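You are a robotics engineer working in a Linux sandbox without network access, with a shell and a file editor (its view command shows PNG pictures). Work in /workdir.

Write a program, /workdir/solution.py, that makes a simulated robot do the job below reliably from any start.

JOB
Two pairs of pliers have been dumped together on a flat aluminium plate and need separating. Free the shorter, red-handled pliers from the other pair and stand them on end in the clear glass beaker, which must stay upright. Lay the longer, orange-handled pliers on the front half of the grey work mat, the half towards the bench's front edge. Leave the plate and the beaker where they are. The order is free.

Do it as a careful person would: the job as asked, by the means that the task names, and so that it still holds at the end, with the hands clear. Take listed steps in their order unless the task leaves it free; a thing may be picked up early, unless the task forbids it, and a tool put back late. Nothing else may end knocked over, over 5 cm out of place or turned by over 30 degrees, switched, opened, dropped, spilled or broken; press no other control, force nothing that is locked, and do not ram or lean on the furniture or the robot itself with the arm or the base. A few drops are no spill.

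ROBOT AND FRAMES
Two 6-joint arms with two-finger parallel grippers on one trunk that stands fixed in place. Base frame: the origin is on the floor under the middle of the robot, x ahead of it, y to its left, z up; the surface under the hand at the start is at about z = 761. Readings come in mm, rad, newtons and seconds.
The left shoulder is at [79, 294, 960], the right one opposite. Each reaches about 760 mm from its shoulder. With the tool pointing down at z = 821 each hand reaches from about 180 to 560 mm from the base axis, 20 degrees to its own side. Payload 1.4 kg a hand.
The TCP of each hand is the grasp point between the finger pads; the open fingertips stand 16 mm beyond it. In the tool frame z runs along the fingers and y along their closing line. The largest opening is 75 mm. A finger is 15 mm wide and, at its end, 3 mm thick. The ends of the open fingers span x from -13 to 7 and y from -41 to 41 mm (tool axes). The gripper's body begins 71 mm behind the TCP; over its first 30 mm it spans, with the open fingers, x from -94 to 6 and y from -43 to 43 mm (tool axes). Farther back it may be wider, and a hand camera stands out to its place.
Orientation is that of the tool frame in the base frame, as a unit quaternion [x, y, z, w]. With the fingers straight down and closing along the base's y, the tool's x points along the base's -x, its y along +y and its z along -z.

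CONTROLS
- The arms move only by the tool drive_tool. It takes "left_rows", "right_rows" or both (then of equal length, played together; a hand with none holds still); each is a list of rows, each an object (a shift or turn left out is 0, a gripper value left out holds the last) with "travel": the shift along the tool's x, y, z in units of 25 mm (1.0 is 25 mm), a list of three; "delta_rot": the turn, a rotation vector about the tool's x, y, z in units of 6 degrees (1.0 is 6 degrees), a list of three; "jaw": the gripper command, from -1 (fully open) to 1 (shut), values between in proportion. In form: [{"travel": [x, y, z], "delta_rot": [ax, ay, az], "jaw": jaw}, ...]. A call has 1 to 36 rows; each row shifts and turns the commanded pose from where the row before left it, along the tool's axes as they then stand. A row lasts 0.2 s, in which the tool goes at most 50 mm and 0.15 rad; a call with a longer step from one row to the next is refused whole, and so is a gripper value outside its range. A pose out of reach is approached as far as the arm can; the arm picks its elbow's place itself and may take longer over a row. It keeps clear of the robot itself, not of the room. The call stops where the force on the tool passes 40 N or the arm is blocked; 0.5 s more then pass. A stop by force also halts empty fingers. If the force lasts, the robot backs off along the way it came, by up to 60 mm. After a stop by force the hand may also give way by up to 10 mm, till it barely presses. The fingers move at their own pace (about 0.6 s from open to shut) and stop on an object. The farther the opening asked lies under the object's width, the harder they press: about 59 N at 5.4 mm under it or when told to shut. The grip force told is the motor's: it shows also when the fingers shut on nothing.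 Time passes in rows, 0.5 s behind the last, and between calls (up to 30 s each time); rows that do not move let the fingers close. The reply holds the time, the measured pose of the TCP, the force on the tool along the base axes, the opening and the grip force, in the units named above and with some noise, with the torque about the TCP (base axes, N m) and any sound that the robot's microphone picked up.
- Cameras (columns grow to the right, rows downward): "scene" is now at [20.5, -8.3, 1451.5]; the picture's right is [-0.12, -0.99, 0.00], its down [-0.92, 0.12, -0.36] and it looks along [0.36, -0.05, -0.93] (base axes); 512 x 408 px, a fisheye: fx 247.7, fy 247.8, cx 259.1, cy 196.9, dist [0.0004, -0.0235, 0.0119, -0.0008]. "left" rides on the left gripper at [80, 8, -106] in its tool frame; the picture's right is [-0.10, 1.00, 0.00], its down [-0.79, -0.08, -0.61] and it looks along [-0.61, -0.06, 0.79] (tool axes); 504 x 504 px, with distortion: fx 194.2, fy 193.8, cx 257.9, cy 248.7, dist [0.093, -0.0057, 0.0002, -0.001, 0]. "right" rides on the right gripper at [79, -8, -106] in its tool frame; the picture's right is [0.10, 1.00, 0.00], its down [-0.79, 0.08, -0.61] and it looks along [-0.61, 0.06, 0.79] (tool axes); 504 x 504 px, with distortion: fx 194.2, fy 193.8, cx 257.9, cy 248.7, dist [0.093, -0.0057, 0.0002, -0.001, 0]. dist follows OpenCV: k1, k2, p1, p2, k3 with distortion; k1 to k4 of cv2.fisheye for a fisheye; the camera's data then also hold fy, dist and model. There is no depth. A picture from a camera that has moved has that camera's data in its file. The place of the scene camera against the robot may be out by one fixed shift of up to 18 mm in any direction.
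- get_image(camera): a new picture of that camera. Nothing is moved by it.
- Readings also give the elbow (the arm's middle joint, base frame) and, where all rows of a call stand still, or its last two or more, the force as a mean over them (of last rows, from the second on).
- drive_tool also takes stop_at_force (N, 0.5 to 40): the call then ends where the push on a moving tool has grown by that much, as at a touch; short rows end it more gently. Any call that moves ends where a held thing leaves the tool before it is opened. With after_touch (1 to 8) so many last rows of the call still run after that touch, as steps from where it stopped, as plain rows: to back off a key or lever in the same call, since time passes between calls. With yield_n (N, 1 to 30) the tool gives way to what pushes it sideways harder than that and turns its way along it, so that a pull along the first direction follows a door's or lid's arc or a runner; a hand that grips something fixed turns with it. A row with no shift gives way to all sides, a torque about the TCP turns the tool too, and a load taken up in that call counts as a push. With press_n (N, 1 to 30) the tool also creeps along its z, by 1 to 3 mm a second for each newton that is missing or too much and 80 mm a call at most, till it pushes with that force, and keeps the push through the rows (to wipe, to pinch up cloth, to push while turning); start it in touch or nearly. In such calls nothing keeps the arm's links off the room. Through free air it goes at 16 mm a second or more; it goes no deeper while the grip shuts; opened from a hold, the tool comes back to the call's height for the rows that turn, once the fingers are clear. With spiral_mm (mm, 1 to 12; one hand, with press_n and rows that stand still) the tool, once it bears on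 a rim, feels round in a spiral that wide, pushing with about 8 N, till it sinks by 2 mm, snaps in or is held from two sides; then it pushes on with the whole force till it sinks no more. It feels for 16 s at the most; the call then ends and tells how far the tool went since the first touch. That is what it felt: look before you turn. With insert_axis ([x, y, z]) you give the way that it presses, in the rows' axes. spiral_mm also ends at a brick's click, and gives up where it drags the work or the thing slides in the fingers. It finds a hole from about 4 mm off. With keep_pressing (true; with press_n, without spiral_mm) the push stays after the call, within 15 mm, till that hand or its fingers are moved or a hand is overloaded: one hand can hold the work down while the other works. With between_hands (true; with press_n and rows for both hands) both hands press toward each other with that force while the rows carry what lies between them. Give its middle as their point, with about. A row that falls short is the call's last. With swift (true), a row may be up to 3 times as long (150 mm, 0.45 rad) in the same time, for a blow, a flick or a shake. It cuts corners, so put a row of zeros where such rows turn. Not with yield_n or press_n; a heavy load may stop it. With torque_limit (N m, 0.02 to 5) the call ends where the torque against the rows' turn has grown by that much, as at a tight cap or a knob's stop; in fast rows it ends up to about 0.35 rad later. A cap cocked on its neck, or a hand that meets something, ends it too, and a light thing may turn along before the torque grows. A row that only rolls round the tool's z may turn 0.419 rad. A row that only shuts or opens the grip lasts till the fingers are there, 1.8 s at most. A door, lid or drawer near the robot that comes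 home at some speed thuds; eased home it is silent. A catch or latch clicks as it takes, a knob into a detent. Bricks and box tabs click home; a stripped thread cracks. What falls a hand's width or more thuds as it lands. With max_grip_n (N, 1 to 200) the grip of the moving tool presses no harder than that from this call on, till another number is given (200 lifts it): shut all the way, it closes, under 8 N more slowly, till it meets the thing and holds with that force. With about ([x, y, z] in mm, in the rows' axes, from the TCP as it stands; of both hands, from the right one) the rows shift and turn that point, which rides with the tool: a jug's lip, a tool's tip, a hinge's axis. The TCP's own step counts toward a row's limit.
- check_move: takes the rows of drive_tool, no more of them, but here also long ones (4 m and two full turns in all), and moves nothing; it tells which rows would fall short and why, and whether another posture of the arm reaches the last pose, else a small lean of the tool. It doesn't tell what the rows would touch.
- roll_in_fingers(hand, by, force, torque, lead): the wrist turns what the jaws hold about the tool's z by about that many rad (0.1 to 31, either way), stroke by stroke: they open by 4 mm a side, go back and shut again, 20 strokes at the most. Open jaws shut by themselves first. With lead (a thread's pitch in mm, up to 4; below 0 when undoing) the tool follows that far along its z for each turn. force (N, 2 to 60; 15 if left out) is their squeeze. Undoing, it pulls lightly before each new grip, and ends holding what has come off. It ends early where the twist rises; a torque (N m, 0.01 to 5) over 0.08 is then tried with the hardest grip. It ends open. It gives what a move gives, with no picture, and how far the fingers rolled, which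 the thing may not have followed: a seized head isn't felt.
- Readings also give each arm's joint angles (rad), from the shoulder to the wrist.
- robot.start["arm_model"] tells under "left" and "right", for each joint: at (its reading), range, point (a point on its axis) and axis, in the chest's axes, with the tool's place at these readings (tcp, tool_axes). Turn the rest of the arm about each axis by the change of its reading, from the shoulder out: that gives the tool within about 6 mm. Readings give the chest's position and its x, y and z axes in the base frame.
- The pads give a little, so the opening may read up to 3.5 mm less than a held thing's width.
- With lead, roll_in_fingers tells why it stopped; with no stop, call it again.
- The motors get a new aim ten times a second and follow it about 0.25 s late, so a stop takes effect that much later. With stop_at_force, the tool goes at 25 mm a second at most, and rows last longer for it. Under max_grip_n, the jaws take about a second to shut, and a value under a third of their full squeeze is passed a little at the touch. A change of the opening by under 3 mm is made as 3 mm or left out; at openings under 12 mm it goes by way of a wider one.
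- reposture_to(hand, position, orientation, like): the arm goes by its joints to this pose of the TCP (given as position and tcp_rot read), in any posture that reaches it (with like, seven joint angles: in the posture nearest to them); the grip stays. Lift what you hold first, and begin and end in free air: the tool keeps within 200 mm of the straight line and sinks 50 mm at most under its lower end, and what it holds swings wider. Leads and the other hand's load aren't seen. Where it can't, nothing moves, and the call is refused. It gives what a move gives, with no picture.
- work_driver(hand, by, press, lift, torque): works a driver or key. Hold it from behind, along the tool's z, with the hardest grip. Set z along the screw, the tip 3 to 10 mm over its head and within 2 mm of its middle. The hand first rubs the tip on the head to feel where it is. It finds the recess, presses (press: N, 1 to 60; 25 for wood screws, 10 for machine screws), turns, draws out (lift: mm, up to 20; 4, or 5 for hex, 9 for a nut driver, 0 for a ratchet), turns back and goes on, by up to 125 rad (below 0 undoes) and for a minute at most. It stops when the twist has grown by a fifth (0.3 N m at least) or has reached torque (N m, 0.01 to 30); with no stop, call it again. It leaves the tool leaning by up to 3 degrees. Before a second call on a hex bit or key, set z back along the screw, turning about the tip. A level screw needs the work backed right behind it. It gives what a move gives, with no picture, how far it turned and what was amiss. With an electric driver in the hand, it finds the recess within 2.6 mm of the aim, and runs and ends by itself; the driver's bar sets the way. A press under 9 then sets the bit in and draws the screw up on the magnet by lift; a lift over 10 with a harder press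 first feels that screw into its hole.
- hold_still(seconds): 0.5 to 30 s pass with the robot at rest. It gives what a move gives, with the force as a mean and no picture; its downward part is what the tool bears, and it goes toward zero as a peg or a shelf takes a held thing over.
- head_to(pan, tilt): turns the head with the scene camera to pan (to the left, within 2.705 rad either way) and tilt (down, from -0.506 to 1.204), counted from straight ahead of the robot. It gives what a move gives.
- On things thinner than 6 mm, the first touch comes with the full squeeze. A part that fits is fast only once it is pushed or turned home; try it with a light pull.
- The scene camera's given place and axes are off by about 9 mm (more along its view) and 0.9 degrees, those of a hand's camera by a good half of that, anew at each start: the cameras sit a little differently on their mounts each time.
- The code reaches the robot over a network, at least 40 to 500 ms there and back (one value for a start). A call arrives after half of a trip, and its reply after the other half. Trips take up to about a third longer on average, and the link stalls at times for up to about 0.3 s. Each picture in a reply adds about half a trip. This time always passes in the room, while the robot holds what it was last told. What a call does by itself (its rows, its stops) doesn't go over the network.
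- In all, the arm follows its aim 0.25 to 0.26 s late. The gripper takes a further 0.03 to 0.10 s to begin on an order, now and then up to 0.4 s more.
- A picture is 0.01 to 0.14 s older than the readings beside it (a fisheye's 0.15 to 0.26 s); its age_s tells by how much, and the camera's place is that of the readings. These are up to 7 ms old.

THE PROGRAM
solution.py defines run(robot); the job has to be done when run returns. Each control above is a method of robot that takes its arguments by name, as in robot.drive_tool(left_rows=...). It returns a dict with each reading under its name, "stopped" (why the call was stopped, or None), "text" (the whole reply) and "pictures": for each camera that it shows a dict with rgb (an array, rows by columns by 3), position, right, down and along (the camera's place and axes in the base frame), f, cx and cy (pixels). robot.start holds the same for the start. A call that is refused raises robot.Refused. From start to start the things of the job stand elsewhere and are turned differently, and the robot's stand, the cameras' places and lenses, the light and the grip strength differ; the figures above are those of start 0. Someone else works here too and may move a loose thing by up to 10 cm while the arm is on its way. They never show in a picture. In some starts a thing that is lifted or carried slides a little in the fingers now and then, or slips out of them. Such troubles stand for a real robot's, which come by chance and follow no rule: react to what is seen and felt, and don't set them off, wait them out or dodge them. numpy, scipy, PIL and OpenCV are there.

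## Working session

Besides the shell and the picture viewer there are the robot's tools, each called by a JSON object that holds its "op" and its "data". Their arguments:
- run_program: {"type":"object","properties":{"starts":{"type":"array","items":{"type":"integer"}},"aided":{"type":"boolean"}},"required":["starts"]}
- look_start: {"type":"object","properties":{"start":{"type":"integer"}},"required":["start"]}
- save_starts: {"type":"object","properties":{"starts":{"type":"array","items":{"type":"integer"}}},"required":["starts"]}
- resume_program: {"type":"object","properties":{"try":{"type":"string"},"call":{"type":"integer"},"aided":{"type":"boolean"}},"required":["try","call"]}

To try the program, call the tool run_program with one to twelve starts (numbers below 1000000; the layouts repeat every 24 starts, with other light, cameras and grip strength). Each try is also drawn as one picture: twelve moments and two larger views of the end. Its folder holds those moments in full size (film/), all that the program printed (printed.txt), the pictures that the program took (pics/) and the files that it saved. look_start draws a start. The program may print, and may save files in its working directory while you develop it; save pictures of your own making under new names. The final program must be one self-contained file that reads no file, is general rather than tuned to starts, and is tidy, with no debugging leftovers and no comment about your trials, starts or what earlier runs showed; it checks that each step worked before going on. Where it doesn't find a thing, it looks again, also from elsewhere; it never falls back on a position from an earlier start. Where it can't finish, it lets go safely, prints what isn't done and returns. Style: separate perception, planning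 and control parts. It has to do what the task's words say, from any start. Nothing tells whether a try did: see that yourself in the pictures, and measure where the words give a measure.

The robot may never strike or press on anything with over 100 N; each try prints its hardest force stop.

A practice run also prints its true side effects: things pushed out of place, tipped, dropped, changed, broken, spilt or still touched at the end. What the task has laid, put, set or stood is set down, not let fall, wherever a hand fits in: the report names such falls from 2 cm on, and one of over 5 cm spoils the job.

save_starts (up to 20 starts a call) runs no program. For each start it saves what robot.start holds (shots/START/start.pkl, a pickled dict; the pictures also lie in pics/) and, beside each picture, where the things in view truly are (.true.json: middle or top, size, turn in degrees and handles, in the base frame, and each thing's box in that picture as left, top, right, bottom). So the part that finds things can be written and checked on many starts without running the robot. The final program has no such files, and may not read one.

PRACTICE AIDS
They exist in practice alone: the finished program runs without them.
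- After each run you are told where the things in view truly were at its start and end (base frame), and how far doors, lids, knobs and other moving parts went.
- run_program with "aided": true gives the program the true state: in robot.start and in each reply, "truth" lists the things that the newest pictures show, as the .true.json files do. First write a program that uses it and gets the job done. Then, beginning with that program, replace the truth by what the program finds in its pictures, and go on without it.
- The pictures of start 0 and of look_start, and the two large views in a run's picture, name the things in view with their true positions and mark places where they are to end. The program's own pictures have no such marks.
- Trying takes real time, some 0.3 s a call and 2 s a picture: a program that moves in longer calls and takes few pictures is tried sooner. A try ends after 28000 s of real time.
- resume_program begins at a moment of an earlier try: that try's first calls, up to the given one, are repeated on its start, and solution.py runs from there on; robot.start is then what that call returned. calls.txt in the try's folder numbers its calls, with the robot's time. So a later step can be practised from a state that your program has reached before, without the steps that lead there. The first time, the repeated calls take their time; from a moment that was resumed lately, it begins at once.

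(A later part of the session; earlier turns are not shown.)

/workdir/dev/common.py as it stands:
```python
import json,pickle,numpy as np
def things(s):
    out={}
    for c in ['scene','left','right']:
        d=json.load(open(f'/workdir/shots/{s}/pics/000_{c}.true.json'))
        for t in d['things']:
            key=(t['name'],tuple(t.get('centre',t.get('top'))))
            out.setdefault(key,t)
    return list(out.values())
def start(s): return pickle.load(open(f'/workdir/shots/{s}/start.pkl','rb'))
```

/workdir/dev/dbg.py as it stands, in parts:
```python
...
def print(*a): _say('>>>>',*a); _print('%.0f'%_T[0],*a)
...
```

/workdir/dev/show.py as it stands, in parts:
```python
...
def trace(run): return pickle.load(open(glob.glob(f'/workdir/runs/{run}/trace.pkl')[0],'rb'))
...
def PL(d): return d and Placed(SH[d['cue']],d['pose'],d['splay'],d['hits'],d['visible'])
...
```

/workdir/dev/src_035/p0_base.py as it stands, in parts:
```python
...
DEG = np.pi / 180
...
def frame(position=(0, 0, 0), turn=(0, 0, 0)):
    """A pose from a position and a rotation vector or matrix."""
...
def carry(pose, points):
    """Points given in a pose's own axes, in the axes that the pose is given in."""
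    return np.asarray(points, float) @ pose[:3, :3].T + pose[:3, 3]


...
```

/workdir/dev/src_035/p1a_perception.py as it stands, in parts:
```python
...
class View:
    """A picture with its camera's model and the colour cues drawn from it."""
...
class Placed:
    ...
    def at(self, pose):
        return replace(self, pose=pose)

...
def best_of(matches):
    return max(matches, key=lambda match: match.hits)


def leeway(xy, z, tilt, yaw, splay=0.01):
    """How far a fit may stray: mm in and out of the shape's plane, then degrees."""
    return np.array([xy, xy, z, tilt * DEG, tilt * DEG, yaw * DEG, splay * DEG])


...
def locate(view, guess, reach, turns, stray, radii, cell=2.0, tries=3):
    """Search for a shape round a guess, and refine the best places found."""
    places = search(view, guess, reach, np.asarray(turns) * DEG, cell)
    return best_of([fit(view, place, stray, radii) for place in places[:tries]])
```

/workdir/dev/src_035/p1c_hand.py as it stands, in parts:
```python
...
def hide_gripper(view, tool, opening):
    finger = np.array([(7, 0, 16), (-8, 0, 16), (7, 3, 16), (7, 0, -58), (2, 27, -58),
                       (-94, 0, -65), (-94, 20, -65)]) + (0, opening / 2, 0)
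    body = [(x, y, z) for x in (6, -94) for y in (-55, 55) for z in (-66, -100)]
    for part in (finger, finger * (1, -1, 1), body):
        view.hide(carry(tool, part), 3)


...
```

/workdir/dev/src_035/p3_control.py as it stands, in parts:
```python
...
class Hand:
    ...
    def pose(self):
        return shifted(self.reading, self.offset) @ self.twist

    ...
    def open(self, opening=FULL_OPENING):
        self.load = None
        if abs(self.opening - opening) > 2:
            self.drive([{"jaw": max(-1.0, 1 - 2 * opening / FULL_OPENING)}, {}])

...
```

```bash
cd /workdir && sed -n 1,60p runs/035_start55/trace.txt | cut -c1-220; cat dev/show2.py; cat dev/dbg.py
```

```text
  3.6   sweep left [ 255.1  410.4 1034.5] lag [-1.1 -0.4 -0.3] 0.5deg
  7.5   sweep right [ 255.2 -408.6 1033.8] lag [-1.   2.2 -1. ] 0.2deg
  8.9 #3 SCENE plate [315.6  42.3] rim [ 269.3 -181. ] stands False {'orange': [319, 82, 776, -89, 0, 80], 'red': [326, 84, 788, -91, 1, 94]}
  8.9 PICK red ['handles', 'finish'] ('0.90', 'left', 4, 1, 30, -4.2, 75)
 17.6   sweep left [323.9  87.3 902.4] lag [2.1 1.6 2.3] 0.7deg
 17.6   #4 tie d [-2.9 17.9 -0.4] offset [-2.9 17.9 -0.4] twist [-0.2 -1.4 -0.1]
 17.6   #4 near 94/94 [324.1  82.6 788.9] [-91.1  -2.5   5.3] splay 0.1
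 17.6   #4 near 39/37 [315.8  82.6 775.9] [-89.6  -1.6  -0.4] splay 0.1
 17.6 PICK red ['handles', 'finish'] ('0.66', 'left', 4, 1, 30, -6.0, 75)
 21.3   move to [317.1  85.1 842.5] left [ 2.  -0.7  1.2] 0.2deg lag [2.2 0.7 3. ]
 21.3   #5 tie d [ 0.5 -0.4  1.3] offset [-2.4 17.5  0.9] twist [-0.2 -1.9 -0. ]
 21.3   #5 near 93/94 [324.1  82.6 790.8] [-91.3  -3.    8.8] splay 0.0
 24.7   move to [316.4  85.2 821. ] left [ 0.5 -0.3 -0.1] 0.3deg lag [ 3.7 -1.   2.8]
 24.7   #6 tie d [-0.6  0.3 -0.3] offset [-3.  17.8  0.6] twist [-0.1 -1.6 -0. ]
 24.7   #6 near 94/94 [323.9  83.1 789.9] [-91.7  -4.8   7.2] splay 0.1
 28.0   move to [316.5  86.1 805.2] left [-0.8  0.1 -1.1] 0.2deg lag [-0.3  0.5  0.3]
 28.0   #7 tie d [-0.8 -1.1  0.2] offset [-3.8 16.7  0.8] twist [-0.2 -1.6  0.2]
 28.0   #7 near 80/81 [325.2  83.2 787.1] [-92.9  -6.8   6.7] splay 0.2
 30.2   move to [318.   86.8 798.4] left [-0.   1.3  0.4] 0.6deg lag [-2.2  1.8 -0.2]
 36.4   shut 65.7 fingers 4 [ 2.2 -2.3  2. ]
 37.9 >>>> Setback: the fingers did not shut on the red pliers alone.
 37.9   move to [313.1  85.1 803.4] left [ 5.8  2.3 -4.3] 2.6deg lag [-1.2  1.2  0.1]
 39.2   move to [314.3  85.  819.7] left [ 1.7 -1.7 -1.1] 0.6deg lag [ 0.6 -0.5 -0.9]
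 40.6   move to [317.9  83.6 844.2] left [-2.5  1.6 -2.3] 0.7deg lag [-1.9  1.1 -3.2]
 42.7   move to [319.1 105.1 901.6] left [-0.8 -1.7 -0.9] 0.2deg lag [-2.7 -0.6 -4.2]
 47.2   sweep left [ 258.1  409.3 1031.4] lag [ 1.9 -1.5 -3.4] 0.6deg
 48.6 #8 SCENE plate [315.8  42. ] rim [ 269.3 -181.1] stands False {'orange': [319, 82, 776, -89, 0, 79], 'red': [327, 82, 788, -92, 0, 94]}
 48.6 PICK red ['handles', 'finish'] ('0.40', 'left', 12, 1, 25, -4.5, 75)
 57.8   sweep left [326.4  59.1 903.4] lag [1.8 1.6 3.1] 0.6deg
 57.8   #9 tie d [ 1.2 -1.   0.3] offset [-1.7 16.9 -0.1] twist [-0.3 -1.8 -0.1]
 57.8   #9 near 94/94 [325.4  82.  786.5] [-92.9  -3.6   6.4] splay 0.2
 57.8   #9 near 39/38 [316.   82.3 775.8] [-89.5  -1.7  -0.5] splay 0.1
 57.8 PICK red ['handles', 'finish'] ('0.40', 'left', 12, 1, 25, -6.5, 75)
 61.7   move to [317.3  75.7 840.2] left [ 1.7 -1.5 -0.4] 0.3deg lag [1.7 0.1 2.1]
 61.7   #10 tie d [-0.7  0.4  0.8] offset [-2.5 17.2  0.7] twist [-0.2 -1.8  0.1]
 61.7   #10 near 92/94 [325.5  82.1 787.3] [-93.1  -5.1   5.8] splay 0.1
 66.0   move to [317.5  76.1 818.3] left [-0.1 -0.4 -1. ] 0.2deg lag [ 2.1  1.3 -0.5]
 66.0   #11 tie d [-0.3  0.7 -0.1] offset [-2.7 17.9  0.6] twist [-0.1 -1.7  0. ]
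 66.0   #11 near 92/94 [325.2  82.5 788.1] [-93.3  -6.7   6.3] splay 0.0
 69.2   move to [317.1  76.8 804.2] left [ 0.   0.5 -0.3] 0.2deg lag [1.9 0.6 2.2]
 69.2   #12 tie d [-0.5 -1.   0.2] offset [-3.2 16.9  0.8] twist [-0.3 -1.6  0.2]
 69.2   #12 near 82/85 [325.2  82.8 788.1] [-93.5  -7.1   6.7] splay -0.0
 71.0   move to [317.   77.2 800.1] left [ 0.8  0.7 -0.8] 0.3deg lag [1.2 0.7 0.6]
 77.3   shut 64.2 fingers 5 [ 2.2 -2.3  1.9]
 78.6 >>>> Setback: the fingers did not shut on the red pliers alone.
 78.6   move to [315.   75.7 803.3] left [ 2.3  1.6 -3.7] 1.1deg lag [0.7 0.1 0.8]
 79.9   move to [315.6  76.2 816.8] left [-2.6  2.1 -4.5] 1.2deg lag [-1.9  2.2 -3.7]
 81.3   move to [316.7  74.3 839.8] left [ 0.5 -0.  -0.6] 0.3deg lag [-1.3  2.2 -4.2]
 83.4   move to [322.9  75.9 902.7] left [-0.8  0.1 -0.9] 0.5deg lag [-2.1  2.3 -5.1]
 88.3   sweep left [ 258.1  410.6 1031.3] lag [ 1.9 -0.2 -3.5] 1.0deg
 89.7 #13 SCENE plate [315.3  42.5] rim [ 269.  -180.7] stands False {'orange': [317, 83, 776, -87, 0, 80], 'red': [324, 83, 787, -93, 0, 94]}
 89.7 PICK red ['handles', 'finish'] ('0.16', 'left', 12, 1, 25, -4.5, 75)
 89.7 PICK red ['handles', 'put_aside'] ('0.49', 'left', 12, -1, 20, -3.7, 75)
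 89.7 PICK red ['joint', 'put_aside'] ('0.60', 'left', 82, -1, 1, -1.5, 57)
 89.7 PICK red ['head', 'put_aside'] ('0.90', 'left', 96, -1, 1, 0.5, 55)
107.6   sweep left [321.8  52.1 902.1] lag [0.3 0.6 2.5] 1.1deg
107.6   #14 tie d [-1.   0.6  2.8] offset [-2.7 17.4  2.7] twist [-2.5  0.2 -0.5]
107.6   #14 near 94/94 [322.   83.1 785.5] [-93.6  -2.1   2.3] splay 0.1
107.6   #14 near 37/33 [312.8  83.8 775.8] [-88.7  -0.6   0.1] splay -0.0
107.6 PICK red ['handles', 'finish'] ('0.16', 'left', 12, 1, 25, -6.5, 75)
# show2.py cols zoom box run:n,n run:n,n ...
from show import *
a=sys.argv; box=tuple(map(int,a[3].split(','))) if a[3]!='-' else None; ims=[]
for x in a[4:]:
    r,ns=x.split(':'); L=trace(r.replace('_','_start'))['log']
    ims+=[overlay(L,int(n),float(a[2]),box) for n in ns.split(',')]
sheet(ims,int(a[1]))


# ---- development trace (not part of the final file) ----
import pickle as _pk, traceback as _tb
np.set_printoptions(precision=1, suppress=True, linewidth=220)
_LOG=[]; _T=[0.0]; _LAST=[None]
def _ypr(T): return Rotation.from_matrix(T[:3,:3]).as_euler('ZYX',degrees=True)
_F=open('trace.txt','w'); _print=print
def _say(*a): _print('%5.1f'%_T[0],*a,file=_F,flush=True)
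def print(*a): _say('>>>>',*a); _print('%.0f'%_T[0],*a)
def _pl(m): return m and dict(cue=m.shape.cue,pose=m.pose,splay=m.splay,hits=m.hits,visible=m.visible)
def _rec(kind,view,**k): _LOG.append(dict(kind=kind,pic=view._pic,n=view._n,pose=view.pose.copy(),**k))
_vi=View.__init__; _N=[0]
def _vinit(s,p): _vi(s,p); s._pic=p; _N[0]+=1; s._n=_N[0]
View.__init__=_vinit
def _wrap(name,fn):
    o=globals()[name]
    def w(*a,**k):
        r=o(*a,**k); fn(r,*a,**k); return r
    globals()[name]=w
def _wrapm(cls,name,after=None,before=None):
    o=getattr(cls,name)
    def w(*a,**k):
        b=before(*a,**k) if before else None
        r=o(*a,**k)
        if after: after(r,b,*a,**k)
        return r
    setattr(cls,name,w)
_wrap('best_of',lambda r,*a:_LAST.__setitem__(0,r))
def _q(m): l=m or _LAST[0]; return ('' if m else 'FAILED ')+'%d/%d'%(l.hits,l.visible)
def _held(m,view,tool,load):
    l=m or _LAST[0]; d=inverse(load.pose)@inverse(tool)@l.pose; _rec('held',view,m=_pl(l),tool=tool,load=_pl(load))
    _say('  #%d held'%view._n,_q(m),'change',d[:3,3],_ypr(d),'grip at',(inverse(l.pose)@tool)[:3,3],'splay %.1f'%(l.splay/DEG))
_wrap('find_held',_held)
def _rim(m,view,rim,reach,*a):
    l=m or _LAST[0]; _rec('rim',view,m=_pl(l),rim=rim,reach=reach); _say('  #%d rim'%view._n,_q(m),l.pose[:3,3]-rim[:3,3],_ypr(inverse(rim)@l.pose))
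_wrap('find_rim',_rim)
_wrap('find_plate',lambda m,v,p:(_rec('plate',v,m=_pl(m or _LAST[0]),plate=p),m or _say('  #%d plate'%v._n,_q(m))))
_wrap('find_ground',lambda m,v,sc,pv:(_rec('ground',v,pts=carry((m or _LAST[0]).pose,(m or _LAST[0]).shape.points)),_say('  #%d ground'%v._n,_q(m))))
def _near(m,v,pair,reach,*a):
    l=m or _LAST[0]; _rec('near',v,m=_pl(l),pair=_pl(pair),reach=reach); _say('  #%d near'%v._n,_q(m),l.pose[:3,3],_ypr(l.pose),'splay %.1f'%(l.splay/DEG))
_wrap('find_near',_near)
_wrap('standing_hits',lambda m,v,rim:m>20 and _say('  standing',m))
def _scene(sc,view,*a,**k):
    _rec('scene',view,scene=sc and dict(mat=sc.mat,plate=sc.plate,rim=sc.rim,stands=sc.red_stands,lying=[_pl(v) for v in sc.lying.values()]))
    if sc is None: return _say('scene None')
    _say('#%d SCENE plate'%view._n,None if sc.plate is None else sc.plate[:2,3],'rim',None if sc.rim is None else sc.rim[:2,3],'stands',sc.red_stands,{k.cue:np.r_[v.pose[:3,3],_ypr(v.pose)[0],v.splay/DEG,v.hits].round().astype(int).tolist() for k,v in sc.lying.items()})
_wrap('read_scene',_scene)
_wrapm(Hand,'look',lambda v,b,h:_rec('look',v,tool=h.pose,reading=h.reading,aim=h.aim,opening=h.opening,side=h.side,shifts=list(h.finger_shifts),load=_pl(h.load)))
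_wrapm(Hand,'tie',lambda r,b,h,v,*a:r and (_rec('tie',v,offset=h.offset,twist=h.twist),_say('  #%d tie'%v._n,'d',h.pose[:3,3]-b[:3,3],'offset',h.offset,'twist',np.degrees(turn_between(np.eye(4),h.twist)))),lambda h,*a:h.pose)
_wrapm(Hand,'move',lambda r,b,h,g,*a,**k:_say('  move to',g[:3,3],'left',h.pose[:3,3]-g[:3,3],'%.1fdeg'%np.degrees(gap(h.pose,g)[1]),'lag',h.reading[:3,3]-h.aim[:3,3]))
_wrapm(Hand,'sweep',lambda r,b,h,*a,**k:_say('  sweep',h.side,h.reading[:3,3],'lag',h.reading[:3,3]-h.aim[:3,3],'%.1fdeg'%np.degrees(gap(h.aim,h.reading)[1])))
_wrapm(Hand,'touch_down',lambda r,b,h,*a:_say('  touch',r,'F',h.support,*(('lowest z',h.lowest.round(1),'ypr',_ypr(h.pose@h.load.pose)) if h.load else ('tips z',carry(h.pose,FINGER_END)[:,2].min().round(1))),'lag',h.reading[:3,3]-h.aim[:3,3]))
_wrapm(Hand,'shut',lambda r,b,h:_say('  shut',h.opening,'fingers',len(h.finger_shifts),h.finger_shifts and np.median(h.finger_shifts,0)))
_wrapm(Planner,'best_grip',lambda r,b,p,hs,pl,*a:_say('PICK',pl.shape.cue,[getattr(x,'__name__',x) for x in a],r and ('%.2f'%r.rating,r.hand.side,round(carry(r.pose,FINGER_END)[:,0].mean()),int(np.sign(r.pose[0,0])),round(np.degrees(np.arcsin(r.pose[2,0]))),float(round(r.pose[1,3],1)),round(r.opening))))
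_wrapm(Job,'stand',before=lambda j,h,*a:(lambda r:_say('STAND %.2f'%r[0],round(yaw_of(r[1])/DEG),'dip %.0f'%(upright_dip(h.load)/DEG)))(j.planner.stand(h,h.load)))
def _lay(j,h,spots,*a):
    r,s=j.planner.lay(h,h.load,spots); _say('LAY %.2f'%r,s is not None and (carry(s,(41,0,0)),_ypr(s).round()))
_wrapm(Job,'lay',before=_lay)
class _Spy:
    def __init__(s,r): s._r=r
    def __getattr__(s,n):
        a=getattr(s._r,n)
        if n in('start','Refused'): return a
        def f(**k):
            r=a(**k); _T[0]=r.get('time',_T[0]); t=r.get('text','')
            if r.get('stopped') or 'short' in t or 'sound' in t.lower() or 'heard' in t.lower(): _say('  !!',n,r.get('stopped'),'|',[l[:200] for l in t.split('\n') if 'short' in l or 'sound' in l.lower() or 'heard' in l.lower()][:3])
            if 'truth' in r and n=='get_image': _LOG.append(dict(kind='truth',n=_N[0]+1,truth=r['truth']))
            return r
        return f
_run=run
if 'FEW' in globals(): Job.ATTEMPTS=FEW
def run(robot):
    if 'left' not in robot.start.get('pictures',{}):
        robot.start.update({k:v for k,v in robot.hold_still(seconds=.5).items() if k!='pictures'})
        robot.start['pictures']={s:robot.get_image(camera=s)['pictures'][s] for s in('left','right')}
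    try: _run(_Spy(robot))
    except Exception: print(_tb.format_exc())
    finally: _print('T %.0f'%_T[0]); _pk.dump(dict(start=robot.start,log=_LOG),open('trace.pkl','wb'))
```

```bash
cd /workdir && for d in runs/02[0-2]_start* runs/03[125]_start*; do echo "$(basename $d) $(grep -m1 -E ' shut ' $d/trace.txt | awk '{print $3}') $(grep -E 'PICK red' $d/trace.txt | sed -n 2p | sed -E 's/.*\] //')"; done
```

```text
020_start0 54.0 ('0.77', 'left', 12, 1, 25, -6.0, 75)
020_start1 53.5 ('0.72', 'left', 12, 1, 20, -6.0, 75)
020_start11 54.2 ('0.77', 'left', 12, 1, 25, -6.0, 75)
020_start15 53.6 ('1.00', 'left', 12, 1, 30, -4.8, 75)
020_start17 53.8 ('0.75', 'left', 4, 1, 20, -6.0, 75)
020_start21 53.1 ('0.77', 'left', 12, 1, 25, -5.5, 75)
020_start23 53.5 ('0.77', 'left', 12, 1, 25, -6.0, 75)
020_start9 53.9 ('0.85', 'left', 12, 1, 20, -5.5, 75)
021_start24 53.6 ('0.86', 'left', 12, 1, 25, -5.5, 75)
021_start25 53.6 ('0.89', 'left', 12, 1, 20, -5.5, 75)
021_start26 53.1 ('0.81', 'left', 12, 1, 25, -5.5, 75)
021_start27 52.8 ('0.76', 'left', 12, 1, 25, -6.0, 75)
021_start28 53.8 ('0.78', 'left', 12, 1, 25, -6.0, 75)
021_start29 53.4 ('0.77', 'left', 12, 1, 25, -6.0, 75)
021_start30 53.5 ('1.01', 'left', 12, 1, 25, -4.8, 75)
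021_start31 54.0 ('0.73', 'left', 4, 1, 30, -5.8, 75)
021_start32 53.3 ('0.80', 'left', 12, 1, 30, -5.8, 75)
021_start33 53.8 ('0.84', 'left', 12, 1, 25, -5.5, 75)
021_start34 53.4 ('0.73', 'left', 12, 1, 25, -5.8, 75)
021_start35 53.4 ('0.84', 'left', 12, 1, 20, -5.5, 75)
022_start36 53.6 ('0.78', 'left', 12, 1, 25, -6.0, 75)
022_start37 53.3 ('1.02', 'left', 12, 1, 25, -3.2, 75)
022_start38 53.4 ('1.02', 'left', 12, 1, 25, -4.5, 75)
022_start39 53.6 ('0.73', 'left', 12, 1, 20, -5.5, 75)
022_start40 53.5 ('0.79', 'left', 12, 1, 25, -5.5, 75)
022_start41 52.4 ('0.80', 'left', 12, 1, 20, -5.5, 75)
022_start42 53.3 ('1.01', 'left', 12, 1, 25, -5.0, 75)
022_start43 53.6 ('0.81', 'left', 12, 1, 30, -6.0, 75)
022_start44 53.8 ('0.89', 'left', 12, 1, 25, -5.2, 75)
022_start45 53.4 ('0.84', 'left', 12, 1, 25, -5.5, 75)
022_start46 53.6 ('0.94', 'left', 12, 1, 25, -5.5, 75)
022_start47 53.2 ('0.87', 'left', 12, 1, 20, -5.5, 75)
031_start48 52.8 ('0.86', 'left', 12, 1, 25, -5.5, 75)
031_start49 53.6 ('0.78', 'left', 12, 1, 25, -5.5, 75)
031_start50 53.7 ('0.81', 'left', 12, 1, 30, -6.0, 75)
031_start51 53.8 ('1.02', 'left', 12, 1, 25, -4.5, 75)
031_start52 54.7 ('0.78', 'left', 4, 1, 25, -6.0, 75)
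031_start53 54.0 ('0.73', 'left', 12, 1, 20, -6.0, 75)
031_start54 54.0 ('1.02', 'left', 12, 1, 25, -4.2, 75)
031_start55 66.0 ('0.65', 'left', 4, 1, 30, -5.8, 75)
031_start56 54.0 ('0.79', 'left', 12, 1, 30, -5.8, 75)
031_start57 51.3 ('0.73', 'left', 12, 1, 20, -6.0, 75)
031_start58 53.1 ('0.83', 'left', 12, 1, 20, -5.5, 75)
031_start59 52.8 ('0.83', 'left', 12, 1, 20, -5.7, 75)
032_start60 53.4 ('0.92', 'left', 12, 1, 20, -5.7, 75)
032_start61 52.3 ('0.86', 'left', 12, 1, 25, -5.5, 75)
032_start62 53.6 ('0.89', 'left', 12, 1, 25, -5.5, 75)
032_start63 52.2 ('0.83', 'left', 12, 1, 25, -5.5, 75)
032_start64 54.0 ('0.57', 'left', 12, 1, 25, -6.2, 75)
032_start65 53.8 ('0.77', 'left', 12, 1, 25, -6.0, 75)
032_start66 54.0 ('0.77', 'left', 12, 1, 25, -6.0, 75)
032_start67 54.2 ('0.85', 'left', 12, 1, 20, -5.5, 75)
032_start68 54.4 ('0.79', 'left', 12, 1, 25, -5.5, 75)
032_start69 53.0 ('0.78', 'left', 12, 1, 25, -6.0, 75)
032_start70 54.0 ('0.81', 'left', 12, 1, 30, -6.0, 75)
032_start71 54.7 ('0.87', 'left', 12, 1, 20, -5.5, 75)
035_start13 53.5 ('1.02', 'left', 12, 1, 25, -3.5, 75)
035_start15 52.5 ('1.00', 'left', 12, 1, 30, -4.2, 75)
035_start24 54.0 ('0.92', 'left', 12, 1, 20, -5.7, 75)
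035_start30 53.2 ('0.90', 'left', 12, 1, 20, -5.5, 75)
035_start31 66.0 ('0.74', 'left', 4, 1, 30, -6.0, 75)
035_start34 54.1 ('0.81', 'left', 12, 1, 30, -6.0, 75)
035_start35 53.8 ('0.91', 'left', 12, 1, 25, -5.5, 75)
035_start44 52.8 ('0.97', 'left', 12, 1, 30, -5.0, 75)
035_start55 65.7 ('0.66', 'left', 4, 1, 30, -6.0, 75)
035_start60 54.2 ('0.91', 'left', 12, 1, 20, -5.7, 75)
035_start63 53.4 ('0.81', 'left', 12, 1, 25, -5.5, 75)
035_start69 53.4 ('0.92', 'left', 12, 1, 20, -5.7, 75)
```

```bash
cd /workdir/dev && python show2.py 4 2.5 160,120,360,320 035_55:4,5,6,7,9,10,11,12 && ls ../runs/035_start55 ../runs/035_start55/film | head -40; cat ../runs/035_start55/calls.txt | head -50 | cut -c1-200
```

```text
../runs/035_start55:
calls.txt
film
film.png
pics
printed.txt
solution.py
trace.pkl
trace.txt

../runs/035_start55/film:
00_0s.png
01_24s.png
02_58s.png
03_83s.png
04_125s.png
05_151s.png
06_202s.png
07_244s.png
08_335s.png
09_404s.png
10_516s.png
11_518s.png
1 3.6 s drive_tool
2 7.5 s drive_tool
3 8.9 s head_to
4 9.3 s get_image
5 17.6 s drive_tool
6 18.0 s get_image
7 21.3 s drive_tool
8 21.6 s get_image
9 23.6 s drive_tool
10 24.7 s drive_tool
11 25.0 s get_image
12 26.9 s drive_tool
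13 28.0 s drive_tool
14 28.4 s get_image
15 30.2 s drive_tool
16 36.4 s drive_tool
17 37.9 s drive_tool
18 39.2 s drive_tool
19 40.6 s drive_tool
20 42.7 s drive_tool
21 47.2 s drive_tool
22 48.6 s head_to
23 48.9 s get_image
24 57.8 s drive_tool
25 58.2 s get_image
26 61.7 s drive_tool
27 62.0 s get_image
28 63.9 s drive_tool
29 65.0 s drive_tool
30 66.0 s drive_tool
31 66.4 s get_image
32 68.2 s drive_tool
33 69.2 s drive_tool
34 69.6 s get_image
35 71.0 s drive_tool
36 77.3 s drive_tool
37 78.6 s drive_tool
38 79.9 s drive_tool
39 81.3 s drive_tool
40 83.4 s drive_tool
41 88.3 s drive_tool
42 89.7 s head_to
43 90.1 s get_image
44 106.3 s drive_tool
45 107.6 s drive_tool
46 107.9 s get_image
47 111.2 s drive_tool
48 112.2 s drive_tool
49 112.6 s get_image
50 114.2 s drive_tool
```

View /workdir/dev/a.png

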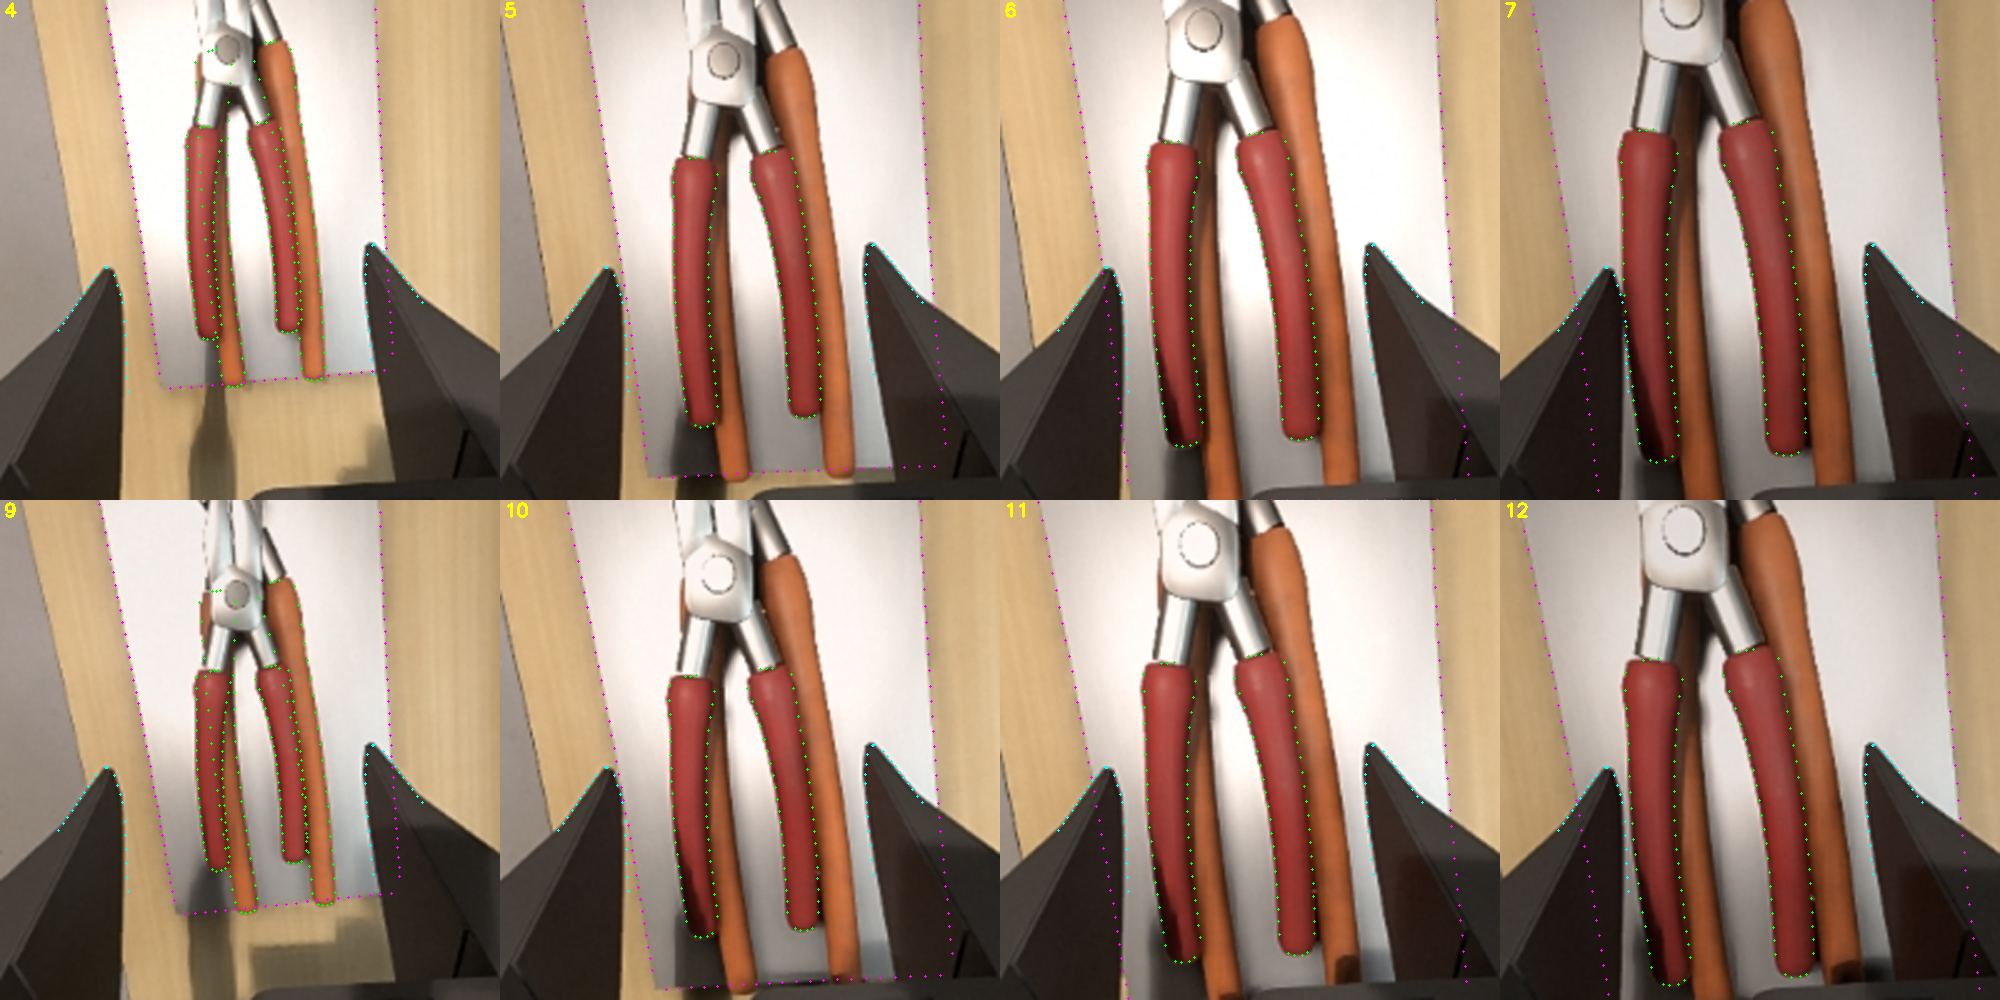

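```bash
cd /workdir && cat > dev/t80.py <<'EOF'
import re,glob,sys
for d in sorted(glob.glob('/workdir/runs/03[125]_start*')):
    L=open(d+'/trace.txt').read().split('\n')
    out=[];k=0
    for i,l in enumerate(L):
        if ' shut ' in l: break
    near=[l for l in L[:i] if ' near ' in l]
    mv=[l for l in L[:i] if 'move to' in l][-1]
    f=lambda l:[float(x) for x in re.findall(r'-?\d+\.\d*',l.split('near')[1])]
    zs=[f(l) for l in near]
    pick=[l for l in L[:i] if 'PICK' in l][-1]
    print(d.split('/')[-1], L[i].split()[2], 'z',[z[2] for z in zs],'pitch',[z[4] for z in zs if z[2]>782],'roll',[z[5] for z in zs if z[2]>782], re.sub(' +',' ',mv.split('left')[1].split('lag')[0]), re.sub(' +',' ',L[i].split('fingers')[1]))
EOF
python dev/t80.py
```

```text
031_start48 52.8 z [786.9, 775.3, 789.8, 790.4, 790.0] pitch [-3.3, -3.4, -3.8, -4.8] roll [5.8, 7.3, 8.7, 8.0]  [ 1. -0.8 -0.1] 0.2deg   4 [-0.6 -4.1 -3.1]
031_start49 53.6 z [787.6, 776.7, 789.9, 790.9, 790.0] pitch [-2.3, -2.4, -3.8, -4.0] roll [4.6, 8.8, 7.1, 7.8]  [ 0.3 -0.7 1.1] 0.4deg   4 [ 3.5 -1.8 -2.6]
031_start50 53.7 z [788.3, 776.0, 789.8, 789.6, 789.7] pitch [-3.0, -3.5, -4.8, -5.1] roll [5.8, 6.9, 6.6, 7.1]  [-0.7 -0.5 0.2] 0.4deg   4 [ 3. 2.7 -4.5]
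031_start51 53.8 z [786.8, 775.8, 788.6, 789.8, 789.5] pitch [-2.0, -2.3, -3.3, -3.5] roll [5.0, 9.0, 8.5, 8.6]  [ 0.3 -0. 0.4] 0.5deg   4 [ 7. -0.5 -4.3]
031_start52 54.7 z [788.7, 776.1, 790.3, 790.4, 789.9] pitch [-2.1, -3.2, -4.3, -3.7] roll [7.2, 7.3, 6.8, 9.1]  [0.5 0.9 1. ] 0.8deg   4 [ 4.2 0.1 -16. ]
031_start53 54.0 z [787.5, 776.6, 789.6, 790.4, 789.9] pitch [-1.1, -2.1, -2.6, -3.0] roll [6.7, 7.1, 6.8, 10.3]  [-0.4 0.8 -0.7] 0.7deg   4 [-2.7 -3.4 -3.4]
031_start54 54.0 z [784.7, 775.6, 788.1, 788.2, 788.4] pitch [-2.6, -2.2, -3.1, -2.3] roll [9.1, 9.7, 8.4, 8.7]  [ 0.3 -0.1 -0.5] 0.3deg   4 [0.5 7.9 1.1]
031_start55 66.0 z [787.5, 775.9, 789.6, 789.0, 786.6] pitch [-1.9, -3.0, -4.9, -6.9] roll [6.0, 8.8, 7.2, 7.1]  [ 0.6 -0.1 -0.1] 0.5deg   4 [ 2.2 -2.3 2. ]
031_start56 54.0 z [786.2, 775.4, 788.6, 789.8, 789.1] pitch [-1.8, -3.2, -4.8, -4.1] roll [7.1, 8.5, 7.9, 9.7]  [ 0. -0.4 -1. ] 0.5deg   4 [-0.1 -0.8 -7.2]
031_start57 51.3 z [787.4, 776.2, 788.9, 790.1, 789.5] pitch [-1.3, -2.0, -2.3, -3.1] roll [8.9, 7.7, 7.9, 10.7]  [-0.7 0.8 -0.5] 0.4deg   4 [-4.5 1.1 -3.4]
031_start58 53.1 z [784.9, 775.9, 788.3, 789.6, 789.4] pitch [-1.7, -1.1, -2.3, -3.0] roll [3.4, 8.7, 7.7, 9.6]  [-0.9 0.3 -0.1] 0.2deg   4 [-6.5 -1.2 -5.2]
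031_start59 52.8 z [789.0, 776.2, 789.4, 789.1, 787.9] pitch [-1.4, -3.1, -3.2, -3.2] roll [6.8, 6.9, 8.7, 12.3]  [-0.4 0.7 0.3] 0.3deg   4 [ 0.3 -2.2 -4.1]
032_start60 53.4 z [789.1, 775.4, 791.5, 791.9, 791.0] pitch [-2.3, -3.6, -4.1, -3.7] roll [6.1, 7.0, 6.5, 8.3]  [-0.4 0.1 -1.2] 0.2deg   4 [ 4.4 -2.9 -9. ]
032_start61 52.3 z [787.5, 775.9, 790.3, 789.9, 789.9] pitch [-2.4, -2.8, -4.1, -3.4] roll [5.2, 7.8, 6.7, 9.3]  [-0.3 -0.5 0.4] 0.3deg   4 [ 5.4 -7. 2.4]
032_start62 53.6 z [785.8, 775.4, 788.7, 790.0, 790.1] pitch [-1.0, -2.0, -3.9, -4.7] roll [5.4, 8.7, 8.0, 7.2]  [0.6 0.3 0.6] 0.5deg   4 [ 1.6 -1.5 -2.9]
032_start63 52.2 z [786.1, 775.3, 789.1, 789.5, 789.9] pitch [-2.4, -2.8, -4.2, -3.7] roll [5.6, 7.4, 6.4, 8.7]  [-2.6 0.4 -2.3] 0.6deg   4 [ 1.6 2.4 -9.9]
032_start64 54.0 z [787.4, 776.3, 789.1, 789.9, 790.8] pitch [-0.6, -2.5, -2.7, -3.2] roll [8.5, 6.5, 8.6, 7.5]  [-0.1 -0.1 -0.1] 0.3deg   4 [-7.5 2.6 3.7]
032_start65 53.8 z [786.4, 775.6, 789.0, 789.3, 789.5] pitch [-2.2, -3.0, -3.0, -3.5] roll [5.7, 6.4, 7.1, 7.7]  [ 0. -0.9 0.2] 0.4deg   4 [-1.2 1. -8.1]
032_start66 54.0 z [787.0, 776.0, 788.8, 790.1, 790.2] pitch [-1.4, -2.2, -2.9, -3.6] roll [6.6, 7.6, 9.0, 7.7]  [ 1.2 -0.6 0.5] 0.3deg   4 [ 1.3 2.3 -6.8]
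032_start67 54.2 z [785.4, 775.5, 788.9, 790.3, 789.6] pitch [-1.2, -1.2, -2.3, -2.2] roll [6.3, 8.6, 7.2, 8.3]  [-0.4 -0.4 0.2] 0.4deg   4 [-10.9 1.5 4.9]
032_start68 54.4 z [788.1, 775.8, 789.7, 790.8, 790.5] pitch [-2.1, -2.0, -3.4, -4.0] roll [3.8, 7.6, 7.7, 7.6]  [-0.2 0.4 -0.9] 0.1deg   4 [ 6. -4.6 -7.3]
032_start69 53.0 z [789.0, 776.1, 790.8, 791.0, 790.9] pitch [-2.1, -3.1, -3.5, -4.0] roll [7.4, 7.7, 8.1, 7.7]  [-0.3 0.4 -0.7] 0.2deg   4 [-2.4 1.8 -3.7]
032_start70 54.0 z [787.8, 776.3, 789.1, 790.1, 789.9] pitch [-2.5, -3.2, -3.5, -4.9] roll [5.3, 5.7, 8.2, 7.5]  [-0.3 0.4 -0.8] 0.2deg   4 [-2.4 -0.5 1.6]
032_start71 54.7 z [785.9, 775.6, 789.0, 790.3, 790.0] pitch [-1.6, -2.4, -3.7, -3.9] roll [4.6, 6.3, 5.3, 7.4]  [ 0.2 0.3 -0.1] 0.3deg   4 [ 1. -0.1 -4.1]
035_start13 53.5 z [788.1, 775.5, 789.4, 789.8, 790.6] pitch [-1.9, -1.8, -2.0, -3.4] roll [6.0, 9.2, 9.8, 8.7]  [ 1. -0.9 0.1] 0.1deg   4 [-1. 3.8 -3. ]
035_start15 52.5 z [787.5, 776.1, 790.2, 789.3, 789.6] pitch [-1.6, -2.9, -3.0, -3.6] roll [7.2, 7.7, 9.5, 9.4]  [-0.8 -0.1 0.6] 0.1deg   4 [-6. 0.5 1.8]
035_start24 54.0 z [789.0, 776.0, 790.0, 791.6, 790.8] pitch [-1.4, -2.0, -3.4, -3.5] roll [5.5, 9.3, 7.1, 8.1]  [-0.5 -0.4 -0.5] 0.2deg   4 [-4.7 0.5 0.9]
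035_start30 53.2 z [785.9, 775.4, 789.4, 790.4, 789.6] pitch [-1.8, -3.3, -2.2, -3.4] roll [6.6, 5.6, 7.2, 7.6]  [-0. 0.4 0.8] 0.6deg   4 [-1.7 3.6 -3.2]
035_start31 66.0 z [787.3, 775.1, 790.0, 789.9, 787.5] pitch [-1.8, -2.8, -4.8, -6.6] roll [5.4, 8.9, 6.9, 9.0]  [-0.1 -0.3 0.4] 0.5deg   4 [-8.6 0.1 2.4]
035_start34 54.1 z [788.3, 776.0, 789.4, 790.2, 790.2] pitch [-2.0, -3.5, -4.4, -5.5] roll [5.0, 6.7, 7.6, 6.8]  [-0.2 0.2 -0.9] 0.4deg   4 [ 2. 2.8 -5.8]
035_start35 53.8 z [788.4, 776.1, 790.2, 790.0, 791.5] pitch [-2.6, -3.1, -4.5, -4.8] roll [3.7, 7.5, 7.5, 5.6]  [-0.3 0.4 -0.2] 0.3deg   4 [ 0.6 1. -3.7]
035_start44 52.8 z [788.9, 776.0, 790.4, 790.4, 789.9] pitch [-2.1, -2.9, -4.6, -5.5] roll [6.3, 11.2, 8.7, 9.3]  [-0.3 0.3 0.6] 0.1deg   4 [ 7.3 -1.2 -5.7]
035_start55 65.7 z [788.9, 775.9, 790.8, 789.9, 787.1] pitch [-2.5, -3.0, -4.8, -6.8] roll [5.3, 8.8, 7.2, 6.7]  [-0. 1.3 0.4] 0.6deg   4 [ 2.2 -2.3 2. ]
035_start60 54.2 z [788.9, 776.1, 790.7, 791.3, 790.4] pitch [-2.7, -3.7, -4.0, -3.5] roll [5.8, 6.5, 6.1, 8.5]  [-0.7 -0.2 -0.6] 0.1deg   4 [ 4.4 -2.9 -9. ]
035_start63 53.4 z [787.7, 775.4, 790.2, 790.1, 789.9] pitch [-2.9, -3.6, -4.6, -4.4] roll [6.6, 7.2, 6.5, 7.1]  [0.8 0.1 1.2] 0.4deg   4 [ 1.7 2.4 -10. ]
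035_start69 53.4 z [789.1, 775.8, 790.9, 791.8, 790.6] pitch [-2.4, -2.7, -3.3, -2.6] roll [4.8, 8.2, 7.1, 8.3]  [-0.8 -0.5 0.7] 0.3deg   4 [-2.4 1.8 -3.8]
```

```bash
cd /workdir/dev && cat show.py fake.py | head -120
```

```text
# show.py RUN n1,n2,.. [cols] [zoom] [box]
from load import *
import sys
def trace(run): return pickle.load(open(glob.glob(f'/workdir/runs/{run}/trace.pkl')[0],'rb'))
SH={'red':RED,'orange':ORANGE,'line':RIM,'grey':PLATE}
def PL(d): return d and Placed(SH[d['cue']],d['pose'],d['splay'],d['hits'],d['visible'])
def overlay(L,n,zoom=1,box=None):
    E=[e for e in L if e['n']==n and 'pic' in e]; v=View(E[0]['pic']); o=np.array(box[:2] if box else (0,0))
    im=v.rgb if box is None else v.rgb[box[1]:box[3],box[0]:box[2]]; im=cv2.resize(im,None,fx=zoom,fy=zoom,interpolation=cv2.INTER_CUBIC if zoom>1 else cv2.INTER_AREA)
    for e in E:
        v.pose=e['pose']; it=[]
        if 'm' in e and (e['kind']!='standing' or e['m']['hits']>30): it=[(PL(e['m']),(255,0,255) if e['kind']=='plate' else (0,255,0))]
        if e['kind']=='look': it=[(Placed(Outline.fingertips(e['opening']),e['tool']),(0,255,255))]
        if e['kind']=='ground': it=[(Placed(Outline('grey',e['pts'],e['pts']),np.eye(4)),(255,0,255))]
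        if e['kind']=='scene' and e['scene']:
            s=e['scene']; it=[(p,(0,255,0)) for p in[Placed(MAT,s['mat']),Placed(PLATE,s['plate']),Placed(RIM,s['rim'])]+[PL(p) for p in s['lying']] if p.pose is not None]
        for m,col in it:
            for p in (v.project(carry(m.pose,m.shape.splayed(m.shape.outline(carry(inverse(m.pose),v.eye))[0],m.splay)))-o+.5)*zoom-.5: cv2.circle(im,tuple(int(a) for a in np.round(p)),1 if zoom>=.8 and not v.fisheye else 0,col,-1)
    cv2.putText(im,str(n),(4,16),0,.6,(255,255,0),2); return im
if __name__=='__main__':
    a=sys.argv; L=trace(a[1])['log']; box=tuple(map(int,a[5].split(','))) if len(a)>5 else None
    sheet([overlay(L,int(n),float(a[4]) if len(a)>4 else 1,box) for n in a[2].split(',')],int(a[3]) if len(a)>3 else 4)
from show import *
from types import SimpleNamespace as NS
def setup(run,n=None):
    T=trace(run); L=T['log']; E=[e for e in L if e['kind']=='scene']; e=E[0] if n is None else [e for e in E if e['n']==n][0]
    sc=read_scene(View(e['pic'])); hands=[Hand(NS(start=T['start']),s) for s in('left','right')]
    offs=[x['offset'] for x in L if x['kind']=='tie']
    for h in hands: h.offset=offs[0]
    return sc,hands
def gstr(r): return r and ('%.2f'%r.rating,r.hand.side,r.attempt.kind,round(carry(r.pose,FINGER_END)[:,0].mean()),int(np.sign(r.pose[0,0])),round(np.degrees(np.arcsin(r.pose[2,0]))),float(round(r.pose[1,3],1)),round(r.opening))
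```

```bash
cd /workdir/dev && cat load.py && nproc && cat > t81.py <<'EOF'
from show import *
from multiprocessing import Pool
def near(view,pair,reach,tilt,pitch,zl):
    stray = leeway(8, zl, tilt, 5, 1.5); stray[4]=pitch*DEG
    return best_of([locate(view, pair.at(pair.pose @ frame(turn=(roll * DEG, 0, 0))), reach, range(-12, 13, 4), stray, (8, 5, 3, 2, 2)) for roll in ((0, -14, 14) if tilt > 5 else (0,))])
VAR=[(4,4),(1.5,4),(0.7,4),(0.7,1.5),(0.3,1)]
def one(d):
    L=trace(d)['log']; out=[]
    ns=[e for e in L if e['kind']=='near' and e['m']['cue']=='red'][:4]
    if [e['n'] for e in ns]!=[4,5,6,7]: return None
    vs=[]
    for e in ns:
        lk=[x for x in L if x['kind']=='look' and x['n']==e['n']][0]
        v=View(e['pic']); v.pose=lk['pose']; hide_gripper(v,lk['tool'],lk['opening']); v.pose=e['pose']; vs.append(v)
    first=near(vs[0],PL(ns[0]['pair']),40,10,4,6.5)
    for pitch,zl in VAR:
        p=first; row=[]
        for v in vs[1:]:
            p=near(v,p,15,5,pitch,zl); y=Rotation.from_matrix(p.pose[:3,:3]).as_euler('ZYX',degrees=True)
            row.append([*carry(p.pose,[(12,-21,0),(12,21,0)])[:,2],y[1],y[2],p.hits])
        out.append(row)
    return d,out
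if __name__=='__main__':
    runs=[os.path.basename(d) for d in sorted(glob.glob('/workdir/runs/03[125]_start*'))]
    R=[r for r in Pool(4).map(one,runs) if r]
    A=np.array([r[1] for r in R]); np.set_printoptions(precision=1,suppress=True,linewidth=200)
    for i,v in enumerate(VAR):
        print(v)
        for k in range(3): print('  ',A[:,i,k].mean(0),A[:,i,k].std(0),A[:,i,k].min(0),A[:,i,k].max(0))
    for (d,_),a in zip(R,A):
        if d[-2:] in('55','31'): print(d,a[:,2])
EOF
time python t81.py
```

```text
import pickle,glob,numpy as np
np.set_printoptions(precision=1,suppress=True,linewidth=200)
exec(''.join(open(f).read() for f in sorted(glob.glob('/workdir/src/p*.py'))))
def truth(r):
    t=r['truth']; return {x['name']:x for x in (t['things'] if isinstance(t,dict) else t)}
def toolpose(r,h): return frame(r[h+'_position'],Rotation.from_quat(r[h+'_tcp_rot']).as_matrix())
def logs(pat): 
    for f in sorted(glob.glob(f'/workdir/runs/{pat}/log.pkl')): yield f.split('/')[-2],pickle.load(open(f,'rb'))
def draw(v,items,zoom=1,box=None):
    im=v.rgb if box is None else v.rgb[box[1]:box[3],box[0]:box[2]]; o=np.array(box[:2] if box else (0,0))
    im=cv2.resize(im,None,fx=zoom,fy=zoom,interpolation=cv2.INTER_CUBIC)
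    for sh,pose in items:
        for p in (v.project(carry(pose,sh.outline(carry(inverse(pose),v.eye))[0]))-o+.5)*zoom-.5: cv2.circle(im,tuple(int(a) for a in np.round(p)),0 if zoom<2 else 1,(0,255,0),-1)
    return im
def sheet(ims,cols,out='/workdir/dev/a.png'):
    from PIL import Image
    h=max(i.shape[0] for i in ims); w=max(i.shape[1] for i in ims)
    ims=[np.pad(i,((0,h-i.shape[0]),(0,w-i.shape[1]),(0,0))) for i in ims]; ims+=[ims[0]*0]*(-len(ims)%cols)
    Image.fromarray(np.vstack([np.hstack(ims[i:i+cols]) for i in range(0,len(ims),cols)])).save(out)
def ypr(T): return Rotation.from_matrix(T[:3,:3]).as_euler('ZYX',degrees=True)
from common import things
def beaker_xy(s):
    T={t['name']:t for t in things(s%24)}
    return np.array(T['beaker']['top'][:2]) if 'beaker' in T else np.array(T['lab beaker']['centre'][:2]) if 'lab beaker' in T else np.array([np.nan]*2)
def plate_c(s): return np.array([t for t in things(s%24) if t['name'].startswith('alum')][0]['centre'])
def num(n): return int(n.split('start')[1])
def parked(lg):
    r=lg['log'][0][1]; return r['pictures']['scene'] if 'pictures' in r else r['pic']
2Traceback (most recent call last):
  File "/workdir/dev/t81.py", line 24, in <module>
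    runs=[os.path.basename(d) for d in sorted(glob.glob('/workdir/runs/03[125]_start*'))]
          ^^
NameError: name 'os' is not defined. Did you forget to import 'os'?

real	0m0.430s
user	0m0.570s
sys	0m0.051s
```

```bash
cd /workdir/dev && sed -i 's/^from multiprocessing/import os\nfrom multiprocessing/; s/Pool(4)/Pool(2)/' t81.py && time python t81.py
```

```text
(4, 4)
   [788.  793.8  -3.    7.8  93.7] [0.7 0.7 0.5 1.2 0.5] [786.5 792.1  -3.7   5.6  92. ] [789.2 795.1  -1.7  11.2  94. ]
   [788.7 794.2  -3.8   7.5  93.7] [0.9 0.6 0.8 1.  0.5] [786.4 793.3  -5.2   5.2  93. ] [790.3 795.2  -2.    9.8  94. ]
   [788.  794.   -4.2   8.3  91.4] [1.2 0.9 1.1 1.3 3.1] [783.8 791.   -7.7   5.6  80. ] [790.4 795.1  -2.6  12.3  94. ]
(1.5, 4)
   [787.7 793.5  -2.5   7.8  93.8] [0.7 0.9 0.5 1.2 0.5] [786.5 791.3  -3.5   5.7  92. ] [788.7 794.9  -1.4  11.2  94. ]
   [788.2 793.7  -3.    7.6  93.8] [0.8 0.6 0.5 1.  0.5] [786.1 792.6  -3.9   5.4  92. ] [789.6 794.8  -1.9   9.8  94. ]
   [787.6 793.6  -3.4   8.2  91.5] [1.2 1.  0.5 1.3 3.4] [783.5 790.2  -4.2   5.7  78. ] [790.  794.7  -2.5  12.3  94. ]
(0.7, 4)
   [787.6 793.3  -2.2   7.8  93.8] [0.7 0.9 0.5 1.2 0.4] [786.4 791.   -3.4   5.7  93. ] [788.6 794.8  -0.8  11.2  94. ]
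   [787.8 793.4  -2.4   7.6  93.4] [0.8 0.6 0.5 1.  0.7] [785.8 792.   -3.5   5.5  92. ] [789.3 794.5  -1.    9.8  94. ]
   [787.1 793.2  -2.6   8.3  91. ] [1.3 1.  0.5 1.2 3.6] [782.8 790.3  -3.6   5.8  78. ] [789.5 794.1  -1.3  12.3  94. ]
(0.7, 1.5)
   [786.9 792.5  -2.2   7.6  93.8] [0.7 0.9 0.5 1.1 0.4] [785.5 789.8  -3.4   5.6  93. ] [788.1 794.5  -0.7  10.8  94. ]
   [787.4 792.9  -2.3   7.5  93.5] [0.8 0.6 0.5 1.  0.7] [785.7 791.6  -3.4   5.4  92. ] [788.7 794.1  -0.9   9.8  94. ]
   [787.1 793.2  -2.5   8.3  90.8] [0.9 0.7 0.5 1.2 4.2] [783.8 791.7  -3.6   5.8  74. ] [788.9 794.3  -1.1  11.7  94. ]
(0.3, 1)
   [786.6 792.1  -2.1   7.5  93.4] [0.8 1.  0.6 1.1 0.6] [785.  789.3  -3.4   5.6  92. ] [787.9 794.4  -0.6  10.3  94. ]
   [787.  792.4  -2.2   7.4  93.3] [0.8 0.7 0.5 1.  0.8] [785.1 790.8  -3.4   5.2  91. ] [788.4 794.   -0.6   9.8  94. ]
   [786.9 792.8  -2.2   8.2  90.6] [0.8 0.7 0.5 1.1 3.9] [784.4 791.3  -3.4   5.7  75. ] [788.2 794.4  -0.7  11.1  94. ]
031_start55 [[786.7 791.7  -7.7   7.   86. ]
 [785.5 790.9  -4.1   7.4  85. ]
 [785.  790.7  -2.5   7.8  83. ]
 [786.6 791.9  -2.4   7.2  82. ]
 [787.2 792.2  -2.    6.9  81. ]]
035_start31 [[785.6 792.1  -6.6   9.   91. ]
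 [784.7 790.8  -4.2   8.3  88. ]
 [784.  790.6  -2.2   8.9  87. ]
 [785.  791.9  -2.3   9.4  85. ]
 [785.  791.8  -1.9   9.4  85. ]]
035_start55 [[786.1 791.   -6.8   6.7  80. ]
 [785.6 790.2  -4.1   6.3  78. ]
 [785.1 790.3  -2.9   7.1  78. ]
 [786.2 791.7  -2.8   7.6  74. ]
 [786.9 792.   -2.5   7.1  75. ]]
real	0m27.580s
user	0m49.066s
sys	0m1.345s
```

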